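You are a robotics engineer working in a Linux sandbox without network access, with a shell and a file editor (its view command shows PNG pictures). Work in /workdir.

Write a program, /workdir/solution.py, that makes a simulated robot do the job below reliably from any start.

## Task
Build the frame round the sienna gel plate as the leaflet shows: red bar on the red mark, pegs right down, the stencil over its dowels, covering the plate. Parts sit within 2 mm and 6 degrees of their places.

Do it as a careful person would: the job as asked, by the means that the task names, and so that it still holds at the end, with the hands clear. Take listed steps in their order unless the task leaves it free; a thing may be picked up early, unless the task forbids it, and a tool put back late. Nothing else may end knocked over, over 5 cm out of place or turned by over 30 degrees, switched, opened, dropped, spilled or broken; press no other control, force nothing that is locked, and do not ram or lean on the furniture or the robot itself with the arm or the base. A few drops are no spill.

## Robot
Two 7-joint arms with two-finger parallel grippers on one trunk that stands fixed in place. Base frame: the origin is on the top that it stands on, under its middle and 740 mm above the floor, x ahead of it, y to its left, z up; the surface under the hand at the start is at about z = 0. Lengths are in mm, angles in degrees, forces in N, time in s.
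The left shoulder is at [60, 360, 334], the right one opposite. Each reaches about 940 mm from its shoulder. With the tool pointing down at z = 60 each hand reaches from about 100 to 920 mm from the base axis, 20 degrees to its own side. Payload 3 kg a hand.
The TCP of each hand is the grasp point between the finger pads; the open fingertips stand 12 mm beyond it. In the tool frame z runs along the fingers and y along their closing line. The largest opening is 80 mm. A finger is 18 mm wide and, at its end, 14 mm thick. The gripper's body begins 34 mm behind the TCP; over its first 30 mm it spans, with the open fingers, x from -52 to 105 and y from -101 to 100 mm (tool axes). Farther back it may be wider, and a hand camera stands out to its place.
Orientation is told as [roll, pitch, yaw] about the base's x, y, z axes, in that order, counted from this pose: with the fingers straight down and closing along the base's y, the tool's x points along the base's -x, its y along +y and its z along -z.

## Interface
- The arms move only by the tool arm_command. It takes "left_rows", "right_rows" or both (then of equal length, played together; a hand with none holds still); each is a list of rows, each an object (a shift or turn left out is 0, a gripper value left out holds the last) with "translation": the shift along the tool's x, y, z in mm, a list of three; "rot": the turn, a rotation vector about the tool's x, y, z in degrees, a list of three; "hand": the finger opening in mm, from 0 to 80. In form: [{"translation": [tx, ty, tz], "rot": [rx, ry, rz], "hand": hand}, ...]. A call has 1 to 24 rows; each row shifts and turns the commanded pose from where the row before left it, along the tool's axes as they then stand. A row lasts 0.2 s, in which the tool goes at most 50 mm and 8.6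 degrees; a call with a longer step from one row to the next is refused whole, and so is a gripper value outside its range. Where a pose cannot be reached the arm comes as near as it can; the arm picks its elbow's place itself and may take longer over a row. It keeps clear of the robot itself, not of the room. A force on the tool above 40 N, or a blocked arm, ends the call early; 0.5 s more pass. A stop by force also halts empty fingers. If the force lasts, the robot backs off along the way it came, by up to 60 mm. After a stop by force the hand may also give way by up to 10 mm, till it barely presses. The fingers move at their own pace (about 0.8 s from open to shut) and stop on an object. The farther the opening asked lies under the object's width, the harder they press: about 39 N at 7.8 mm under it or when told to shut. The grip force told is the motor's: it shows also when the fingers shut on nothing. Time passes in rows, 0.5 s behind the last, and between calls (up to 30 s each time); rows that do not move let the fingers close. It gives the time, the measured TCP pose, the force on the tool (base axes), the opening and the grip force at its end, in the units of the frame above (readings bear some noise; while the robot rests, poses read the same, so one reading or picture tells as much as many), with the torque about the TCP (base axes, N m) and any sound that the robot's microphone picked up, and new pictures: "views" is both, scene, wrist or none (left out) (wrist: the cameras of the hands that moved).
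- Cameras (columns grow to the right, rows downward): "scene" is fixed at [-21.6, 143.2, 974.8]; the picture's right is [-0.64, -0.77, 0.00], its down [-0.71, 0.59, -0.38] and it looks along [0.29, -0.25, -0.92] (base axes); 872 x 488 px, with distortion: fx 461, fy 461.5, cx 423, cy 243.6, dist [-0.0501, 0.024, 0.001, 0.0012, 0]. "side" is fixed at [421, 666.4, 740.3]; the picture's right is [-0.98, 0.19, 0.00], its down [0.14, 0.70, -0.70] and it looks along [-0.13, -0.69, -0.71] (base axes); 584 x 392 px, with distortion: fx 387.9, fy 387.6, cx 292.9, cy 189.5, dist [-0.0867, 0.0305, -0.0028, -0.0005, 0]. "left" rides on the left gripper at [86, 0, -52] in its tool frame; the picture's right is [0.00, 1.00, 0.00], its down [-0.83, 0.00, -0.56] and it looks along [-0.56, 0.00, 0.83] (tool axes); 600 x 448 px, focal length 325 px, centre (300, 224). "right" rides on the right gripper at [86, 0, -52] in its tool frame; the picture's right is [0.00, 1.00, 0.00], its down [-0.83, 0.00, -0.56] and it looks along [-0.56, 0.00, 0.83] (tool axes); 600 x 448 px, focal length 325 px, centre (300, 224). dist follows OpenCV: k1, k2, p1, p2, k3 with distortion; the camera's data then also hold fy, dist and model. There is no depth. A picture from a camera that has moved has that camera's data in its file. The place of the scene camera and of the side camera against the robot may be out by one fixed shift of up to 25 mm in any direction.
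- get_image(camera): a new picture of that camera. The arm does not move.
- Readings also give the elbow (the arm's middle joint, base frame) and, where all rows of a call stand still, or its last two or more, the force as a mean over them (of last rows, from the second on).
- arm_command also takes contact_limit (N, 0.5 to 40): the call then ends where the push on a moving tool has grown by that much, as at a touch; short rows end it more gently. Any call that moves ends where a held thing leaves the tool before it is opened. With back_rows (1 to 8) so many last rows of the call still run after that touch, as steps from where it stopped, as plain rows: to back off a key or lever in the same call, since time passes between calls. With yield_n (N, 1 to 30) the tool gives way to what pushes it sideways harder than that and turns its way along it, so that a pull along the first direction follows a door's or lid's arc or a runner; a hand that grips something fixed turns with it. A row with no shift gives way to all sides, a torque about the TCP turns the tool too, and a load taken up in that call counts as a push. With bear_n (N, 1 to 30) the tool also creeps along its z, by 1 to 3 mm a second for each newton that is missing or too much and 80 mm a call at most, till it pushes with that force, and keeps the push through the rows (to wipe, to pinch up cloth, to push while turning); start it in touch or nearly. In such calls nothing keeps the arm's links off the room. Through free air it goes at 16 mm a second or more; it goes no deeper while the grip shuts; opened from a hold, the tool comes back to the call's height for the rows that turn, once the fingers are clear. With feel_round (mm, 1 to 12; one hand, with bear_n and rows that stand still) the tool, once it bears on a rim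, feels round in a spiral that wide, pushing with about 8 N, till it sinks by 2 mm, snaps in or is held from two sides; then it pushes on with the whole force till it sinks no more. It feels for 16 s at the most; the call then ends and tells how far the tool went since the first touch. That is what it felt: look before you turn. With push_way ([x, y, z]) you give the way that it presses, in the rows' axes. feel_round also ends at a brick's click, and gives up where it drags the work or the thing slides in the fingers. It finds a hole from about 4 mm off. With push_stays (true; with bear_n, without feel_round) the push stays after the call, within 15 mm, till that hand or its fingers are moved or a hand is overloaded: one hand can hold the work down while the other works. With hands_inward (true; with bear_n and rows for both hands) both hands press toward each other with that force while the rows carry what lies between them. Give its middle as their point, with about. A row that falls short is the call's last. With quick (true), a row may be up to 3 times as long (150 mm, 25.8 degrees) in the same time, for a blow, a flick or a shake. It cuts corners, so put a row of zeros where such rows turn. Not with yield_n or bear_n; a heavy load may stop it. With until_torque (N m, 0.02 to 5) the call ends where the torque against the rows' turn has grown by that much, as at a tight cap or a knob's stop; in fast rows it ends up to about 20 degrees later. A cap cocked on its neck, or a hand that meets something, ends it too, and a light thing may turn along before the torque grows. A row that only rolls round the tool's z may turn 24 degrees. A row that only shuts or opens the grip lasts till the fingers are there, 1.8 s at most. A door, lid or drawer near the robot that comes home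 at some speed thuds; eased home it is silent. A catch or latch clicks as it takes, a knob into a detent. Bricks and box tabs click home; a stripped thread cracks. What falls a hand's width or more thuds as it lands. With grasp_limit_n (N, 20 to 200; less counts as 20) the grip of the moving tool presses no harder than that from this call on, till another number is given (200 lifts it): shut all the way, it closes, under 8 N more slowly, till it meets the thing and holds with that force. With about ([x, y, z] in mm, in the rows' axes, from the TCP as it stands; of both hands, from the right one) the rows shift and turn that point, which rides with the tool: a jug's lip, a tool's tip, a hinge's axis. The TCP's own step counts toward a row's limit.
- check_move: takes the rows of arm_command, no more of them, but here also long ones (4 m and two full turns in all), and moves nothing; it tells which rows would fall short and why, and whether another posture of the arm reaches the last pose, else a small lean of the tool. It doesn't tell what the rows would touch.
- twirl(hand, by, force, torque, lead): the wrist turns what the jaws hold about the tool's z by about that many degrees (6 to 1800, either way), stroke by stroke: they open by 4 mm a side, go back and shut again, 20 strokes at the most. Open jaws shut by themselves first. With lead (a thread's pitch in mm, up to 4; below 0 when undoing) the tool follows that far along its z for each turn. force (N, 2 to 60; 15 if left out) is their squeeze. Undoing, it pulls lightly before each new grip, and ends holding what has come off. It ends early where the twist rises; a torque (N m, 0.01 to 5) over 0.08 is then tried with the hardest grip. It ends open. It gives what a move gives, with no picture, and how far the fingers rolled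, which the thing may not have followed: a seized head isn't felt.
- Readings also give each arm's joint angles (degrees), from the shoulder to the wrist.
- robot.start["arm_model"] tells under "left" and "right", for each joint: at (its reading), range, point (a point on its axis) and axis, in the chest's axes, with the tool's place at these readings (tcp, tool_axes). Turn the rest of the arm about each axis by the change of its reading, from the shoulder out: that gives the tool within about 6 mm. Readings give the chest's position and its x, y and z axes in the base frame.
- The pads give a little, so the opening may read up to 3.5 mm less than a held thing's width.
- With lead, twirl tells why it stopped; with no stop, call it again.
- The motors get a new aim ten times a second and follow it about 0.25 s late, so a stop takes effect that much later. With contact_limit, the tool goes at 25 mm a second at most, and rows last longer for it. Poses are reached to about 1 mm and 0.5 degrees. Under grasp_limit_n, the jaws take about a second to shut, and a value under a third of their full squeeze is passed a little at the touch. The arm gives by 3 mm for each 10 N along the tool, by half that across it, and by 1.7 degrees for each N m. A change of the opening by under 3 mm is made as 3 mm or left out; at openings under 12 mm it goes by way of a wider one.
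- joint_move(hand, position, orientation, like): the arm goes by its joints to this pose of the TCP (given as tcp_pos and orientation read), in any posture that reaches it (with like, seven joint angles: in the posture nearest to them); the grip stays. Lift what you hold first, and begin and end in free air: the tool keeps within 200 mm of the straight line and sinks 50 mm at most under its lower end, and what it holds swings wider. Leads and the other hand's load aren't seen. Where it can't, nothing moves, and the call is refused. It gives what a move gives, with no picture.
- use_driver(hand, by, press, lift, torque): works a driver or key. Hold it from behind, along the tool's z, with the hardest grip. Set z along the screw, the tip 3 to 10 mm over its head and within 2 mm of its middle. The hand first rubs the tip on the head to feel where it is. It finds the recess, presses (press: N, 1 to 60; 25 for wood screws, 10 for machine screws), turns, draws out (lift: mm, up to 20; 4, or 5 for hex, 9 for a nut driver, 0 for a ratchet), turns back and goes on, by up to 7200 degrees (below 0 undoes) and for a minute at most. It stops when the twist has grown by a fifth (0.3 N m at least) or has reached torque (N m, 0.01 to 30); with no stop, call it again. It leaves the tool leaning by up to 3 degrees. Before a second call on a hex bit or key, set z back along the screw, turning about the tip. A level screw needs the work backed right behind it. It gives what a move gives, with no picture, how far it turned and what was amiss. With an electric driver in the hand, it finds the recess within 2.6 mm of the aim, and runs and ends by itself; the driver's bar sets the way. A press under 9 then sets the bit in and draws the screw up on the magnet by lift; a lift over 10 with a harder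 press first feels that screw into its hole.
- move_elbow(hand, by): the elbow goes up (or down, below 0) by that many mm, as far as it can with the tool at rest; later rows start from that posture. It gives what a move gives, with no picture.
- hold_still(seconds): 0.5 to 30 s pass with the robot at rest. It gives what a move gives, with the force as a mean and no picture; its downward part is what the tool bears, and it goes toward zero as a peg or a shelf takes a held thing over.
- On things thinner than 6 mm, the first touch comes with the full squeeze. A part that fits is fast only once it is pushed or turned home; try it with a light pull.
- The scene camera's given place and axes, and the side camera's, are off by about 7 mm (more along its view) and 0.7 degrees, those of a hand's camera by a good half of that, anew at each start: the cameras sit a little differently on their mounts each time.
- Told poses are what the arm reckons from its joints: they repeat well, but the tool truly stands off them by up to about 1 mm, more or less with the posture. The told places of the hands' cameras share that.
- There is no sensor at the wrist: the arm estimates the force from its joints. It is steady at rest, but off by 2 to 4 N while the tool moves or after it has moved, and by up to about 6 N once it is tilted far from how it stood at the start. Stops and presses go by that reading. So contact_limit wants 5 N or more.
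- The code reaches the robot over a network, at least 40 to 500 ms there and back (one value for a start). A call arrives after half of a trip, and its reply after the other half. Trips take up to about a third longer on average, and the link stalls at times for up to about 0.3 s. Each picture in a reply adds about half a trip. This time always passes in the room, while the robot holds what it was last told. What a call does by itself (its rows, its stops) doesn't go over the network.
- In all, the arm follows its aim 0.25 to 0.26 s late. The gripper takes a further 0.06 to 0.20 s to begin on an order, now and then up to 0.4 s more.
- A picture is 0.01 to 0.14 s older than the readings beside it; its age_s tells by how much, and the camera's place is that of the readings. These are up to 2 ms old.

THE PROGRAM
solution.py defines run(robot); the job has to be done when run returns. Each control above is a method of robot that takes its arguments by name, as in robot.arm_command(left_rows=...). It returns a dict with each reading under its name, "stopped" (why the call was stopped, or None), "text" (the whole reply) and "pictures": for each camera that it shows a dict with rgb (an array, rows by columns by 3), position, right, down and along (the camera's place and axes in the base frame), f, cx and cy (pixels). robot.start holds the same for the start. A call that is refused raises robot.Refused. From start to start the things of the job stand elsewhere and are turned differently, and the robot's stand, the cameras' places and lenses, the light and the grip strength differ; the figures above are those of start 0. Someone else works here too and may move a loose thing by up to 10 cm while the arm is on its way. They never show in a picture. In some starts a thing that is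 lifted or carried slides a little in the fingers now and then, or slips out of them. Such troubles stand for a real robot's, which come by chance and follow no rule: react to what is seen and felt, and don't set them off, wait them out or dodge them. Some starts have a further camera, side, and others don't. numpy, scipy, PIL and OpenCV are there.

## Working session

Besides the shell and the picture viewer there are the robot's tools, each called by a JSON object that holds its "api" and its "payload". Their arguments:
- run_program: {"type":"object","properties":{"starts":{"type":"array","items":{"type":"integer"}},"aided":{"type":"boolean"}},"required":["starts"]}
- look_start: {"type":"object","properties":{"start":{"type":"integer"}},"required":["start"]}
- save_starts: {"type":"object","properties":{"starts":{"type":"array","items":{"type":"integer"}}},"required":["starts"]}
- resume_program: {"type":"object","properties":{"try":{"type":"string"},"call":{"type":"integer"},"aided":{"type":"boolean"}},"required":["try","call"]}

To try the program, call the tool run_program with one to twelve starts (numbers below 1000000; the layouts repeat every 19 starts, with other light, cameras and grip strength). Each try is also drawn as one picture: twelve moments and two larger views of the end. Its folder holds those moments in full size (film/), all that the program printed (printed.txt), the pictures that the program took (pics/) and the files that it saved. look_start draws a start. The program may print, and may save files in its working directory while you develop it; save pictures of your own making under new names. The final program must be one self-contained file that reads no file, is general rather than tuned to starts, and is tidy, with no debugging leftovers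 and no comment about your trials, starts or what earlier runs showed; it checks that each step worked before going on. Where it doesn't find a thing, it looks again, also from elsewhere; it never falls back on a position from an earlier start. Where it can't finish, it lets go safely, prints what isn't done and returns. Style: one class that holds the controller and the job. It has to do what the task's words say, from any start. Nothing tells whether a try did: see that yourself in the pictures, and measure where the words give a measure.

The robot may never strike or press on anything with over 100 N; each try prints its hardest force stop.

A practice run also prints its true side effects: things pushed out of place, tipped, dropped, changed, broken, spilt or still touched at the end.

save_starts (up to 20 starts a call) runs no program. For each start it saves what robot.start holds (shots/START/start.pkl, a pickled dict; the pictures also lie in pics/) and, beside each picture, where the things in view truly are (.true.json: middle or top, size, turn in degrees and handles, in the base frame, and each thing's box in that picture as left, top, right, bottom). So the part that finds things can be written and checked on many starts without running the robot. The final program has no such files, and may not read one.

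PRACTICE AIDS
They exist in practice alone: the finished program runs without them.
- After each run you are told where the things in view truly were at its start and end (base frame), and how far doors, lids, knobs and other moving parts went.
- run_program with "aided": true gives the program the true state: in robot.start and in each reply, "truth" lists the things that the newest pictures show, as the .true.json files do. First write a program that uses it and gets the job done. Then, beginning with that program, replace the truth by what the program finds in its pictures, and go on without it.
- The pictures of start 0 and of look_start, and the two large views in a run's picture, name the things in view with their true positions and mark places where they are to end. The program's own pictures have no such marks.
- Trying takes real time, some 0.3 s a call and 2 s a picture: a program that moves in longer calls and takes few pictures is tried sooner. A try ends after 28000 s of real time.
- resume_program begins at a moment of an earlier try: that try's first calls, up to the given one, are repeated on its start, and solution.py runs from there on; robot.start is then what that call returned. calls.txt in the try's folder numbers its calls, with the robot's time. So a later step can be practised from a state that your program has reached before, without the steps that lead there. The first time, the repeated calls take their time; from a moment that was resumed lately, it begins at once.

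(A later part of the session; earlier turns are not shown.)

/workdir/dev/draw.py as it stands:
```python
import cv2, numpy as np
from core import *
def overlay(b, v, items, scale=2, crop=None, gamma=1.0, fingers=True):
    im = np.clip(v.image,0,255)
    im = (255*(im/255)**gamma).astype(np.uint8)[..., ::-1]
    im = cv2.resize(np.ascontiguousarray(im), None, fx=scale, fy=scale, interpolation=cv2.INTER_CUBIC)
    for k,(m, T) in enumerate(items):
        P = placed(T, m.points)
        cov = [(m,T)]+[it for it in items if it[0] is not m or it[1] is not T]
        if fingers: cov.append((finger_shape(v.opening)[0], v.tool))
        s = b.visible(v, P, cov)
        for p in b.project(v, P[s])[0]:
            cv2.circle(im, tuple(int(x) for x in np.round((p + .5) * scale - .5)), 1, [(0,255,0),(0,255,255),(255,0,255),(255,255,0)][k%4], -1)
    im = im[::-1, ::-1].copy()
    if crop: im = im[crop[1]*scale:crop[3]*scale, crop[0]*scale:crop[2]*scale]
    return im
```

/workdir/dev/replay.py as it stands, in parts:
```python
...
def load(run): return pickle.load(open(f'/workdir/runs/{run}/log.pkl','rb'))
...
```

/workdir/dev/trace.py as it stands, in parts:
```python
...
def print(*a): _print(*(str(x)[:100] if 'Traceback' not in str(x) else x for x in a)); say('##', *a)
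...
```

View /tmp/m.png

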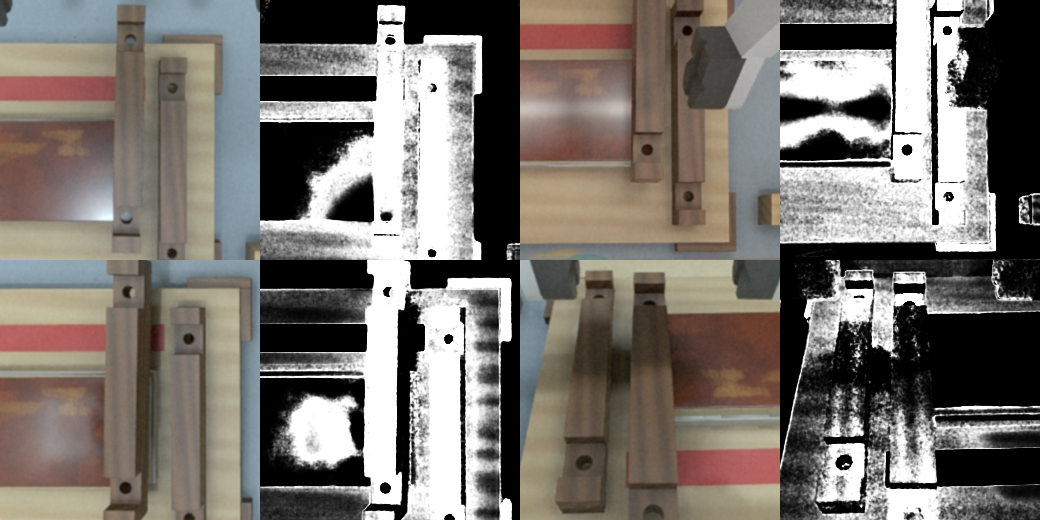

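```bash
cd /workdir && cat > dev/show.py <<'E'
import sys; sys.path.insert(0,'/workdir/dev')
from replay import *
run,h,a,b=sys.argv[1:5]
log=load(run)
for i in range(int(a),min(int(b),len(log))):
    n,k,r=log[i]
    if 'right_tcp_pos' not in r or not (k.get(h+'_rows') or k.get('hand')==h): continue
    print(i,n[:5],len(k.get(h+'_rows',[])),np.round(r[h+'_tcp_pos']).astype(int),np.round(r[h+'_orientation']).astype(int),[round(x) for x in r[h+'_joint angles']],[round(x) for x in r[h+'_elbow']],np.round(r[h+'_force']).astype(int),(r['stopped'] or '')[:0])
E
python dev/show.py 031_start33 left 667 682;python dev/show.py 031_start33 left 700 734;  grep -v "note_parts\|recover: done" runs/031_start33/trace.txt | awk '($1>520 && $1<652) || /^## [DF]/' | cut -c1-200 | tail -28 | head -24
```

```text
667 arm_c 19 [435  92 213] [  0 -45 -90] [98, -19, -70, 152, 60, 25, -117] [147, 424, 642] [ 2  2 -1] 
668 arm_c 1 [435  92 214] [  0 -45 -90] [98, -19, -70, 152, 60, 25, -117] [148, 426, 642] [ 1  2 -2] 
669 arm_c 6 [436  48 173] [  0 -45 -90] [135, -18, -100, 146, 75, 20, -129] [196, 382, 630] [1 1 0] 
670 arm_c 3 [434  30 150] [  0 -45 -90] [144, -26, -106, 143, 75, 13, -132] [237, 389, 607] [ 1  1 -2] 
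671 arm_c 8 [436  14 136] [  0 -45 -90] [150, -31, -110, 141, 76, 9, -134] [262, 387, 589] [ 1  2 -2] 
672 arm_c 1 [435  15 136] [  0 -45 -90] [150, -32, -109, 141, 77, 8, -134] [263, 388, 588] [-3  2 -1] 
677 arm_c 15 [255  -3  94] [   0    0 -106] [164, -26, -111, 150, -53, 32, -7] [243, 333, 603] [ 1  1 -1] 
678 arm_c 1 [255  -3  94] [   0    0 -105] [163, -27, -111, 150, -54, 32, -6] [245, 335, 602] [ 1  1 -1] 
679 arm_c 5 [254  -4  86] [   0    1 -105] [164, -32, -111, 148, -60, 35, -1] [266, 340, 587] [1 0 1] 
680 arm_c 1 [254  -4  86] [   0    0 -106] [162, -33, -110, 148, -62, 36, -1] [271, 346, 583] [0 1 1] 
681 arm_c 4 [255  -4  81] [   0    0 -106] [161, -38, -110, 148, -67, 39, 2] [291, 357, 565] [1 1 0] 
700 arm_c 1 [255   0  53] [   0    0 -104] [160, -50, -112, 146, -80, 46, 10] [331, 376, 516] [0 1 1] 
701 arm_c 1 [255   0  53] [   0    0 -104] [160, -50, -112, 146, -80, 46, 10] [331, 376, 516] [0 0 0] 
702 arm_c 5 [255   0  83] [   0    0 -104] [155, -47, -105, 148, -75, 47, 7] [318, 391, 532] [ 0  2 -1] 
703 arm_c 5 [255   0 117] [   0    0 -104] [150, -46, -97, 149, -69, 50, 4] [303, 409, 546] [ 0  2 -1] 
704 arm_c 19 [347 -68 149] [  0  25 -26] [164, -80, -93, 112, -58, 92, 68] [383, 369, 384] [0 1 1] 
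705 arm_c 7 [375 -93 159] [ 0 34  0] [163, -83, -94, 105, -50, 87, 84] [385, 372, 368] [0 2 0] 
706 arm_c 4 [375 -94 159] [ 0 34  0] [163, -83, -94, 105, -50, 86, 84] [385, 373, 368] [ 1  2 -1] 
709 arm_c 19 [256  -3 120] [  0   0 -90] [147, -81, -92, 147, -87, 81, 24] [367, 459, 382] [ 2 -1  2] 
710 arm_c 1 [255  -3  90] [  0   0 -90] [148, -82, -97, 146, -91, 79, 24] [370, 456, 369] [2 1 0] 
711 arm_c 6 [256  -3  69] [  0   0 -90] [149, -82, -100, 145, -94, 78, 24] [372, 450, 364] [0 0 3] 
712 arm_c 2 [256  -3  68] [  0   0 -90] [149, -82, -100, 145, -94, 78, 24] [372, 450, 364] [0 0 3] 
713 arm_c 4 [256  -4  67] [  0   0 -90] [150, -82, -100, 145, -94, 78, 24] [373, 449, 363] [-1  2  2] 
714 arm_c 4 [255  -3  66] [  0   0 -90] [150, -82, -101, 145, -94, 78, 25] [373, 449, 364] [0 2 5] 
715 arm_c 4 [256  -3  65] [  0   0 -90] [150, -82, -101, 145, -94, 78, 25] [373, 449, 364] [1 2 9] 
716 arm_c 4 [256  -3  64] [  0   0 -90] [150, -82, -101, 145, -94, 77, 25] [373, 449, 363] [ 2  4 10] 
717 arm_c 4 [256  -3  64] [  0   0 -90] [150, -82, -101, 145, -94, 77, 25] [373, 448, 364] [ 4  5 16] 
718 arm_c 2 [256  -3  64] [  0   0 -90] [150, -82, -101, 145, -94, 77, 25] [373, 449, 364] [3 3 8] 
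719 arm_c 3 [256  -3  91] [  0   0 -90] [148, -81, -97, 146, -90, 79, 24] [370, 454, 372] [0 2 0] 
720 arm_c 5 [256  -3 127] [  0   0 -90] [147, -81, -91, 147, -86, 82, 24] [367, 460, 383] [1 1 0] 
721 arm_c 19 [377 -92 158] [ 0 34  0] [163, -82, -95, 105, -50, 86, 84] [385, 372, 369] [1 1 0] 
722 arm_c 4 [376 -94 159] [ 0 34  0] [163, -83, -94, 105, -50, 86, 84] [385, 373, 368] [1 1 1] 
724 arm_c 7 [441  54 189] [ 0 34  0] [142, -80, -90, 113, -48, 95, 75] [356, 487, 387] [-1  1  0] 
725 arm_c 4 [441  54 189] [ 0 34  0] [142, -80, -90, 113, -48, 95, 75] [356, 487, 387] [-1  1  0] 
726 arm_c 2 [441  54 230] [ 0 34  0] [142, -78, -86, 112, -45, 98, 76] [354, 485, 404] [ 0 -1  0] 
727 joint 0 [493 209 403] [-16  15   5] [105, -63, -66, 120, -34, 89, 60] [202, 599, 506] [ 1  1 -1] 
728 arm_c 2 [494 208 403] [-16  15   5] [105, -63, -66, 120, -34, 89, 60] [203, 598, 506] [ 1  1 -1] 
729 joint 0 [492 212 403] [-16  15   5] [105, -63, -66, 120, -34, 89, 60] [201, 598, 507] [-1  0  0] 
730 arm_c 2 [492 212 403] [-16  15   5] [105, -63, -66, 120, -34, 90, 60] [201, 598, 507] [-2  0  0] 
731 joint 0 [491 215 402] [-15  15   5] [104, -63, -66, 120, -34, 90, 60] [198, 599, 509] [1 0 0] 
732 arm_c 2 [491 215 402] [-15  15   5] [104, -63, -66, 120, -34, 90, 60] [198, 599, 508] [1 0 0] 
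733 joint 0 [490 217 402] [-15  15   5] [104, -63, -66, 121, -34, 90, 60] [196, 600, 509] [1 1 0] 
 618 1166s plan: peg (389.7 104.4 18.7|z 0.00 1.00 0.08|x90) -> right cost 0.0 open 34 grip (389.7 93.4 26.5|z 0.00 0.00 -1.00|x-90) put (435.0 -13.4 123.8|z 0.00 0.65 -0.76|x-90)
 620 1170s look_again: peg (389.3 104.8 18.8|z 0.01 1.00 0.08|x90) q0.79 ERR[0.3 -0.2 -0.2] t86/80 !!
 623 1175s look_again: peg (389.3 105.2 19.1|z 0.02 1.00 0.08|x90) q0.48 ERR[0.3 0.2 0.1] t86/80 !!
 624 1176s grasp: right w6.7 f36 held (-11.7 0.0 7.4|z -1.00 -0.00 -0.08|x179)
 627 1181s fit_load: peg held (-11.9 -0.0 7.6|z -0.99 0.00 -0.16|x180) w6.7 ERR[-0.5 0.2 0.5] t40/40
 630 1189s fit: stand_up peg q0.48 [-0.7 0.8 -0.8 -0.1 -0.0 0.0]
 633 1193s grasp: left w14.3 f36 held (0.4 0.0 23.0|z 0.01 0.00 -1.00|x0)
 637 1202s way_round: [444.4 55.7] [255.4 56.2]
## DROP peg [415.7 54.0 155.0] [([383.0, -3.0, 34.0], 1), ([415.0, 59.0, 19.0], 83)]
## Fitting a peg: dropped on purpose
 641 1208s plan: peg (427.9 -241.2 19.0|z 0.94 0.31 0.14|x18) -> none !!
 644 1213s plan: peg (427.9 -241.2 19.0|z 0.94 0.31 0.14|x18) -> right cost 2.5 open 54 grip (427.9 -241.2 26.8|z 0.00 0.00 -1.00|x-72) put (324.6 83.0 27.0|z -0.13 -0.04 -0.99|x-72)
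 646 1220s look_again: peg (427.8 -241.4 19.0|z 0.94 0.31 0.14|x18) q0.70 ERR[-0.2 -0.4 -0.0] t82/80
 649 1225s look_again: peg (428.1 -241.0 18.5|z 0.94 0.31 0.14|x18) q0.55 ERR[0.1 -0.0 -0.5] t82/80
 650 1226s grasp: right w34.4 f36 held (-0.2 0.0 8.0|z 0.01 -0.99 -0.14|x-89)
 651 1228s way_round: [445.6 56.4]
## Fitting a peg: the left arm did not get out of the way
## Fitting a peg: the left arm did not get out of the way
## Fitting a peg: the left arm did not get out of the way
## Fitting a peg: the left arm did not get out of the way
## Fitting a peg: the left arm did not get out of the way
## Fitting a peg: the left arm did not get out of the way
## Fitting a peg: the left arm did not get out of the way
## Fitting a peg: the left arm did not get out of the way
```

```bash
cd /workdir && wc -l src/*.py dev/*.py
```

```text
   201 src/a_head.py
   170 src/b_arm.py
   128 src/c_fit.py
   225 src/d_find.py
   110 src/e_plan.py
   394 src/f_job.py
    34 dev/base.py
     8 dev/build.py
  1228 dev/core.py
    36 dev/data.py
    16 dev/draw.py
    17 dev/drops.py
    21 dev/exp1.py
    26 dev/exp2.py
    37 dev/exp3.py
    29 dev/exp4.py
    34 dev/exp5.py
    24 dev/exp6.py
    41 dev/exp7.py
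    12 dev/exp8.py
    12 dev/exp9.py
    48 dev/exp_common.py
     4 dev/final.py
    31 dev/meas.py
    35 dev/meas2.py
    26 dev/meas3.py
    37 dev/meas4.py
    31 dev/meas5.py
    19 dev/mont.py
    20 dev/rec.py
    36 dev/replay.py
     8 dev/show.py
    19 dev/slides.py
    14 dev/slips.py
     5 dev/sub.py
    20 dev/t_find.py
    15 dev/t_find2.py
    10 dev/t_show.py
    54 dev/trace.py
   103 dev/vis.py
  3338 total
```

```bash
cd /workdir && cat src/a_head.py src/b_arm.py
```

```text
"""Builds the registration frame round the gel plate, in the order of its leaflet.

Poses are 4 x 4 matrices in the robot's base frame; lengths are in mm and angles in degrees.
"""
from functools import cache
from itertools import permutations, product
from types import SimpleNamespace

import cv2
import numpy as np
from numpy.linalg import inv, norm
from scipy.spatial.transform import Rotation

HANDS = {'left': 1, 'right': -1}
FINGERS_DOWN = np.diag([-1.0, 1.0, -1.0, 1.0])
CAMERA_PLACE = np.array([86.0, 0.0, -52.0])
CAMERA_LEAN = 34
TIP = 12.3
CELL = 2
UP = np.array([0.0, 0.0, 1.0])


def frame(x=0.0, y=0.0, z=0.0, roll=0.0, pitch=0.0, yaw=0.0):
    """The pose with this place and these turns about x, y and z, in that order."""
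    pose = np.eye(4)
    pose[:3, :3] = Rotation.from_euler('xyz', [roll, pitch, yaw], degrees=True).as_matrix()
    pose[:3, 3] = x, y, z
    return pose


def tool_pose(point, yaw=0.0, pitch=0.0):
    return frame(*point, 0, pitch, yaw) @ FINGERS_DOWN


def raised(pose, height):
    return frame(z=height) @ pose


def nudged(pose, shift=(0, 0, 0), turn=(0, 0, 0)):
    """The pose shifted, and turned about its own origin, along the base's axes."""
    result = pose.copy()
    result[:3, :3] = Rotation.from_rotvec(turn, degrees=True).as_matrix() @ pose[:3, :3]
    result[:3, 3] += shift
    return result


def gap(start, goal):
    """The shift and the turn that nudge start onto goal."""
    turn = Rotation.from_matrix(goal[:3, :3] @ start[:3, :3].T).as_rotvec(degrees=True)
    return goal[:3, 3] - start[:3, 3], turn


def placed(pose, points):
    return np.asarray(points, float) @ pose[:3, :3].T + pose[:3, 3]


def unit(vector):
    return vector / (norm(vector, axis=-1, keepdims=True) + 1e-12)


def heading(vector):
    return np.degrees(np.arctan2(vector[1], vector[0]))


def wrapped(angle, middle=0.0):
    return (angle - middle + 180) % 360 - 180 + middle


def rectangle(x0, x1, y0, y1, z):
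    corners = [(x0, y0, z), (x1, y0, z), (x1, y1, z), (x0, y1, z)]
    return list(zip(corners, corners[1:] + corners[:1]))


def shape(boxes=(), rods=(), lines=(), rings=(), spacing=3.0):
    """A model: solid boxes (x0, x1, y0, y1, z0, z1) and rods along z (radius, z0, z1), with
    points strung along its straight edges (from, to) and its round ones (x, y, z, radius)."""
    points, tangents = [np.empty((0, 3))], [np.empty((0, 3))]
    for start, end in np.array(lines, float).reshape(-1, 2, 3):
        length = norm(end - start)
        steps = np.linspace(1.5, length - 1.5, max(3, int(length / spacing)))
        points.append(start + np.outer(steps, unit(end - start)))
        tangents.append(np.tile(unit(end - start), (len(steps), 1)))
    angles = np.linspace(0, 2 * np.pi, 24, endpoint=False)
    for x, y, z, radius in rings:
        points.append([x, y, z] + radius * np.c_[np.cos(angles), np.sin(angles), 0 * angles])
        tangents.append(np.c_[-np.sin(angles), np.cos(angles), 0 * angles])
    boxes = np.array(boxes, float).reshape(-1, 3, 2)
    solids = [np.array(list(product(*box))) for box in boxes]
    solids += [np.array([(r * np.cos(a), r * np.sin(a), z) for a in angles for z in ends]) for r, *ends in rods]
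    return SimpleNamespace(points=np.vstack(points), tangents=np.vstack(tangents), boxes=boxes, rods=rods, solids=solids)


def bar_shape(length, height, lap, notch_side, wide_holes=()):
    """A 20 mm wide bar along x with a drilled half lap at +-lap; notch_side is 1 for the top."""
    face, end = notch_side * height / 2, length / 2
    floor = face - notch_side * 8
    stops = [-end, -lap - 10.45, -lap + 10.45, lap - 10.45, lap + 10.45, end]
    spans = list(zip(stops, stops[1:], [face, floor, face, floor, face]))
    profile = [(-end, -face), *((x, z) for x0, x1, z in spans for x in (x0, x1)), (end, -face)]
    lines = [((x, -10, z), (x, 10, z)) for x, z in profile]
    for (x0, z0), (x1, z1) in zip(profile, profile[1:] + profile[:1]):
        lines += [((x0, y, z0), (x1, y, z1)) for y in (-10, 10)]
    rings = [(x, 0, z, 4.1) for x in (-lap, lap) for z in (-face, floor)]
    rings += [(x, 0, z, 6.05) for x in wide_holes for z in (-face, face)]
    boxes = [(-end, end, -10, 10, *sorted((-face, floor)))]
    boxes += [(x0, x1, -10, 10, -height / 2, height / 2) for x0, x1, _ in spans[::2]]
    return shape(boxes, lines=lines, rings=rings)


def finger_shape(opening):
    """The fingers in the tool's frame. Their edges are where the dark pads meet the white fingers."""
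    boxes, lines = [], []
    for side in (1, -1):
        def out(y):
            return side * (opening / 2 + y)
        boxes += [(-11, 11, *sorted((out(-1), out(16))), -7, 12),
                  (-12, 12, *sorted((out(5), out(28))), -34, -4)]
        lines += [((8.8, out(9.4), -6), (8.8, out(9.4), 9)), ((8, out(7.4), -6.4), (-8, out(7.4), -6.4))]
    return shape(boxes), shape(lines=lines, spacing=1)


@cache
def hand_points(opening):
    """Points on the fingers, and on the gripper's body, camera and wrist, in the tool's frame."""
    fingers = [(x, side * (opening / 2 + y), z) for x in (-9, -3, 3, 9) for side in (1, -1)
               for y, z in ((0, TIP), (5, TIP), (10, TIP), (14.3, TIP), (0, 4), (14.3, 4), (16, -5), (22, -15), (28, -25))]
    body = [*product(range(-30, 31, 10), range(-104, 105, 8), (-29,)),
            *product(range(-54, -30, 8), range(-24, 25, 8), (-39,)),
            *((x, y, z) for x, z in ((45, -45), (60, -52), (76, -55), (86, -48), (98, -43), (113, -65)) for y in (-16, 0, 16)),
            *((60 * np.cos(angle), 60 * np.sin(angle), z) for angle in np.arange(12) * np.pi / 6 for z in (-110, -190, -270))]
    return np.array(fingers + body)


def kind(model, colour, stances, tips=0.0, width=0.0):
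    """A kind of thing.

    colour: the ranges of log(red / green) and log(blue / green) against the base's wood, and of
    log(blue) against the surroundings. stances: the ways that it can rest, each as the
    (length, width, height) of the coloured patch seen from above, with its poses about that patch.
    tips: how high above its middle the fingertips hold it. width: what they close on."""
    return SimpleNamespace(**vars(model), colour=np.reshape(colour, (3, 2)), stances=stances, tips=tips, width=width)


def bar_kind(colour, tips, length, height, *details):
    rolls = [frame(z=height / 2), frame(z=height / 2, roll=180), frame(z=10, roll=90), frame(z=10, roll=-90)]
    return kind(bar_shape(length, height, *details), colour, [((length, 20, height), rolls)], tips, 20)


# The base's origin is the middle of its top, with x toward the red mark. The bars and the
# stencil's rail run along their x and the rods along their z; z is up in the finished frame.
RED = (0.45, 1.4, 0.0, 0.5, -2, 0.3)
BASE = kind(
    shape(boxes=[(-100, 100, -125, 125, -12, -3), (-40, 40, -65.5, 65.5, 0, 8), (-38, 38, -63.5, 63.5, 8, 15.5),
                 *((-100, 100, y0, y1, -3, 0) for y0, y1 in ((-125, -100.4), (-79.6, 79.6), (100.4, 125)))],
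          lines=[*rectangle(-100, 100, -125, 125, 0), *rectangle(54, 74, -70, 70, 0),
                 *rectangle(-37.7, 37.7, -63.2, 63.2, 16),
                 *rectangle(-86.4, 86.4, 79.6, 100.4, 0), *rectangle(-86.4, 86.4, -100.4, -79.6, 0)],
          rings=[(x, y, -3, 4.1) for x in (-64, 64) for y in (-90, 90)]),
    RED, [((140, 20, 12), [frame(0, -64 * side, 12, yaw=90 * side) for side in (1, -1)])])
TRAY_RIM = [(-39, -64.5, 8), (39, -64.5, 8), (39, 64.5, 8), (-39, 64.5, 8)]
BOARD = shape([(-115, 185, -365, 365, -24, -12)])
FITTINGS = shape([(-88, -62, -345, -155, -12, 8), (-88, -62, 170, 270, -12, -4),
                  *((x, x + 50, y, y + 50, -12, -2) for x in (-110, 60) for y in (-137, 87))])
SURROUNDINGS = shape([*((193 + 15 * step, 410, -225, 225, -24, 21 * step) for step in range(13)),
                      (-130, 130, -630, -440, -24, 70), (-300, 410, -750, -630, -24, 900)])
ROBOT_ROOM = [(shape([(0, 105, -70, 70, 0, 900)]), frame()),
              *((shape(rods=[(102, 0, 420)]), frame(60, 360 * side)) for side in HANDS.values())]
KINDS = {
    'side bar': bar_kind((0.0, 0.15, 0.04, 0.25, -2, -0.1), 2.2, 172, 19, 64, 1),
    'red bar': bar_kind(RED, 0.7, 224, 16, 90, -1, (-40, 40)),
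    'pale bar': bar_kind((-0.02, 0.1, -0.14, 0.02, -0.4, 0.7), 0.7, 224, 16, 90, -1),
    'stencil': kind(
        shape(boxes=[(-66, 66, -11, 11, -6, 6), (-66, 66, 11, 105, -6, -5.5)],
              lines=[*rectangle(-66, 66, -11, 11, 6), *rectangle(-66, 66, -11, 11, -5.5),
                     *rectangle(-66, 66, 11, 105, -5.5)[1:]],
              rings=[(x, 0, z, 6.5) for x in (-40, 40) for z in (-6, 6)]),
        (-0.22, -0.05, 0.15, 0.38, -3, -0.3),
        [((132, 22, 12), [frame(z=z, roll=roll, yaw=yaw) for z, roll in ((6.8, 0), (10, 16)) for yaw in (0, 180)])],
        -2.8, 22),
    'peg': kind(
        shape(rods=[(7.8, 6.8, 17.1), (3.8, -17.1, 6.8)],
              rings=[(0, 0, 17.4, 7.6), (0, 0, 6.5, 7.6), (0, 0, -17.4, 3.1)]),
        (-0.02, 0.3, -2.5, -0.28, -3, 0.3),
        [((15, 15, 35), [frame(z=17.5)]), ((15, 15, 12), [frame(z=17.5, roll=180)]),
         ((35, 11, 9), [frame(z=7, pitch=82, yaw=yaw) for yaw in (0, 180)])],
        8, 16),
    'dowel': kind(
        shape(rods=[(6, -16.5, 16.5)], rings=[(0, 0, s * z, r) for s in (1, -1) for z, r in ((18, 4.5), (16.5, 6))]),
        (-0.23, -0.08, 0.16, 0.45, 0.27, 3),
        [((9, 9, 36), [frame(z=18)]), ((33, 5, 11), [frame(z=6, pitch=90)])],
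        1.2, 12),
}
# The parts and their places on the base, in the leaflet's order.
STEPS = [
    *(('side bar', frame(0, y, 6.5)) for y in (-90, 90)),
    ('red bar', frame(64, 0, 8, yaw=90)),
    ('pale bar', frame(-64, 0, 8, yaw=90)),
    *(('peg', frame(x, y, 9.4)) for x, y in ((64, 90), (-64, -90), (-64, 90), (64, -90))),
    *(('dowel', frame(64, y, 18)) for y in (-40, 40)),
    ('stencil', frame(64, 0, 22.8, yaw=90)),
]


class FrameBuilder:
    """The controller of both arms, and the job. A step that does not work raises RuntimeError."""

    def __init__(self, robot):
        self.robot = robot
        self.state = robot.start
        self.mounts = {hand: frame(*CAMERA_PLACE, -CAMERA_LEAN, 0, 90) for hand in HANDS}
        self.casts = {hand: (0.18, -0.31) for hand in HANDS}
        self.base = None
        self.base_lost = False
        self.slots = [SimpleNamespace(kind=name, pose=pose, filled=False, done=False) for name, pose in STEPS]
        self.parts = []
        self.mistaken = []
        self.tried = []
        self.last_seen = {}
        self.load = None

    # ------------------------------------------------------------------ moving the arms

    def tool(self, hand):
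        return frame(*self.state[f'{hand}_tcp_pos'], *self.state[f'{hand}_orientation']) @ FINGERS_DOWN

    def opening(self, hand):
        return self.state[f'{hand}_grip_width']

    def force(self, hand):
        return np.array(self.state.get(f'{hand}_mean force', self.state[f'{hand}_force']))

    @staticmethod
    def other(hand):
        return 'left' if hand == 'right' else 'right'

    @staticmethod
    def rows(start, goals, step, turn):
        """Rows of at most step mm and turn degrees that lead from start through the goals."""
        rows = []
        for goal in goals:
            shift, twist = gap(start, goal)
            count = int(np.ceil(max(norm(shift) / step, norm(twist) / turn, 1)))
            for _ in range(count):
                rows.append({'translation': (shift @ start[:3, :3] / count).tolist(),
                             'rot': (twist @ start[:3, :3] / count).tolist()})
                start = nudged(start, shift / count, twist / count)
        return rows

    def play(self, hand, rows, look=False, **options):
        """Plays the rows; with look, ends at rest with a picture. Gives why it stopped, or None."""
        rows = rows + [{}] * (3 if look else 0)
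        for first in range(0, len(rows), 24):
            views = {'views': 'wrist'} if look and first + 24 >= len(rows) else {}
            self.state = self.robot.arm_command(**{f'{hand}_rows': rows[first:first + 24]}, **views, **options)
            if self.state['stopped']:
                break
        return self.state['stopped']

    def move(self, hand, goals, step=45, turn=8, opening=None, **options):
        """Goes through the goals on straight lines; being stopped on the way is a failure."""
        rows = self.rows(self.tool(hand), goals, step, turn)
        if opening is not None:
            rows[0]['hand'] = float(opening)
        stopped = self.play(hand, rows, **options)
        if stopped:
            raise RuntimeError(stopped)

    def rise(self, hand, height, step=10, **options):
        self.move(hand, [raised(self.tool(hand), height)], step, **options)

    def set_fingers(self, hand, opening):
        self.play(hand, [{'hand': float(opening)}])

    @staticmethod
    def wrist_yaw(hand, pose):
        """The tool's yaw and the middle of the range that the wrist allows for it at that place."""
        middle = heading(pose[:2, 3] - [60, 360 * HANDS[hand]]) - 45 * HANDS[hand]
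        return wrapped(heading(pose[:3, 1]) - 90, middle), middle

    @staticmethod
    def arm_span(hand, pose):
        """The line from the shoulder to the wrist."""
        return pose[:3, 3] - 220 * pose[:3, 2] - [60, 360 * HANDS[hand], 334]

    def route(self, hand, start, goal, height, count=8, via=()):
        """Poses that lead up to this height, across by the via points and down.

        They turn the way that the wrist can, and keep away from the shoulder lest the elbow swing out."""
        first, last = (raised(pose, max(0, height - pose[2, 3])) for pose in (start, goal))
        spin = (self.wrist_yaw(hand, goal)[0] - self.wrist_yaw(hand, start)[0]) * UP
        shift, lean = gap(first, nudged(last, turn=-spin))
        corners = np.array([first[:2, 3], *via, last[:2, 3]])
        marks = np.r_[0, np.cumsum(norm(np.diff(corners, axis=0), axis=1) + 0.01)]
        least = min(400, *(norm(self.arm_span(hand, pose)) for pose in (first, last)))
        way = []
        for t in np.union1d(np.linspace(0, 1, count + 1), marks / marks[-1]):
            pose = nudged(nudged(first, shift * t, lean * t), turn=spin * t)
            pose[:2, 3] = [np.interp(t * marks[-1], marks, values) for values in corners.T]
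            span = self.arm_span(hand, pose)
            pose[:2, 3] += unit(span[:2]) * max(0, np.sqrt(max(0, least ** 2 - span[2] ** 2)) - norm(span[:2]))
            way.append(pose)
        return [*way, goal]

    def way_round(self, hand, goal):
        """Via points that carry a rod round the frame: beside the plate are gaps that no finger fits into."""
        start, end = (placed(inv(self.base), (pose @ self.load.pose)[:3, 3])[:2] for pose in (self.tool(hand), goal))
        corners = list(product((-115, 125), (-150, 150)))
        gates = [(np.where(end[0] > 0, 125, -115), end[1]), (end[0], 150 * np.sign(end[1]))]
        vias = [[*turns, *gate] for count in range(3) for turns in permutations(corners, count)
                for gate in ([], gates[:1], gates[1:])]

        def risk(via):
            stops = np.array([start, *via, end])
            return sum(norm(b - a) * (1 + 12 * (np.abs(np.linspace(a, b, 40)) < (88, 114)).all(1).mean())
                       for a, b in zip(stops, stops[1:]))
        offset = (goal - goal @ self.load.pose)[:2, 3]
        return [placed(self.base, (x, y, 0))[:2] + offset for x, y in min(vias, key=risk)]

    def travel(self, hand, goal, opening=None, look=False):
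        """Goes to the goal over all that is known to stand in the way; a load is carried low."""
        points, lowest, step, via = hand_points(80), 120, 45, ()
        if self.load and self.load.hand == hand:
            model = KINDS[self.load.kind]
            points, lowest, step = np.vstack([hand_points(20), placed(self.load.pose, model.points)]), 54, 25
            via = self.way_round(hand, goal) if model.rods else ()
        heights = self.relief(self.obstacles(), 8)
        for height in range(lowest, 250, 6):
            way = self.route(hand, self.tool(hand), goal, height, 40, via)
            if all(self.clearance(heights, pose, points) > 8 for pose in way[2:-3]):
                break
        for via in (via, (), ()):
            self.move(hand, self.route(hand, self.tool(hand), goal, height, 6, via)[:-1], step, opening=opening)
            if self.at(hand, way[-2]):
                self.move(hand, [goal], step, look=look)
                break
        if not self.at(hand, goal):
            raise RuntimeError(f'the {hand} arm did not get where it was sent')

    def at(self, hand, pose):
        shift, turn = gap(self.tool(hand), pose)
        return norm(shift) < 12 and norm(turn) < 5

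    def park(self, hand):
        """Takes the hand aside. It goes by the joints, to the arm's first posture, so that the elbow stays up."""
        middle = 0 if self.base is None else round(self.base[1, 3], -1)
        point, yaw = [480, middle + 490 * HANDS[hand], 330], 20 * HANDS[hand]
        if self.at(hand, tool_pose(point, yaw)):
            return
        high = raised(self.tool(hand), max(0, 230 - self.tool(hand)[2, 3]))
        self.move(hand, [high, frame(y=-high[1, 3] * (high[1, 3] * HANDS[hand] < 0)) @ high])
        try:
            self.state = self.robot.joint_move(hand=hand, position=point, orientation=[0, 0, yaw],
                                               like=self.robot.start[f'{hand}_joint angles'])
        except self.robot.Refused:
            self.travel(hand, tool_pose(point, yaw))
        if not self.at(hand, tool_pose(point, yaw)):
            raise RuntimeError(f'the {hand} arm did not get out of the way')

    def use(self, hand):
        """Clears the table for this hand."""
        self.park(self.other(hand))

    def reaches(self, hand, goals):
        """Whether the robot says that the hand can go through these goals."""
        self.use(hand)
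        stops = [self.tool(hand), *goals]
        way = [pose for start, goal in zip(stops, goals) for pose in self.route(hand, start, goal, 100, 6)]
        try:
            return 'every row is in reach' in self.robot.check_move(**{f'{hand}_rows': self.rows(stops[0], way, 2000, 180)})['text']
        except self.robot.Refused:
            return False
```

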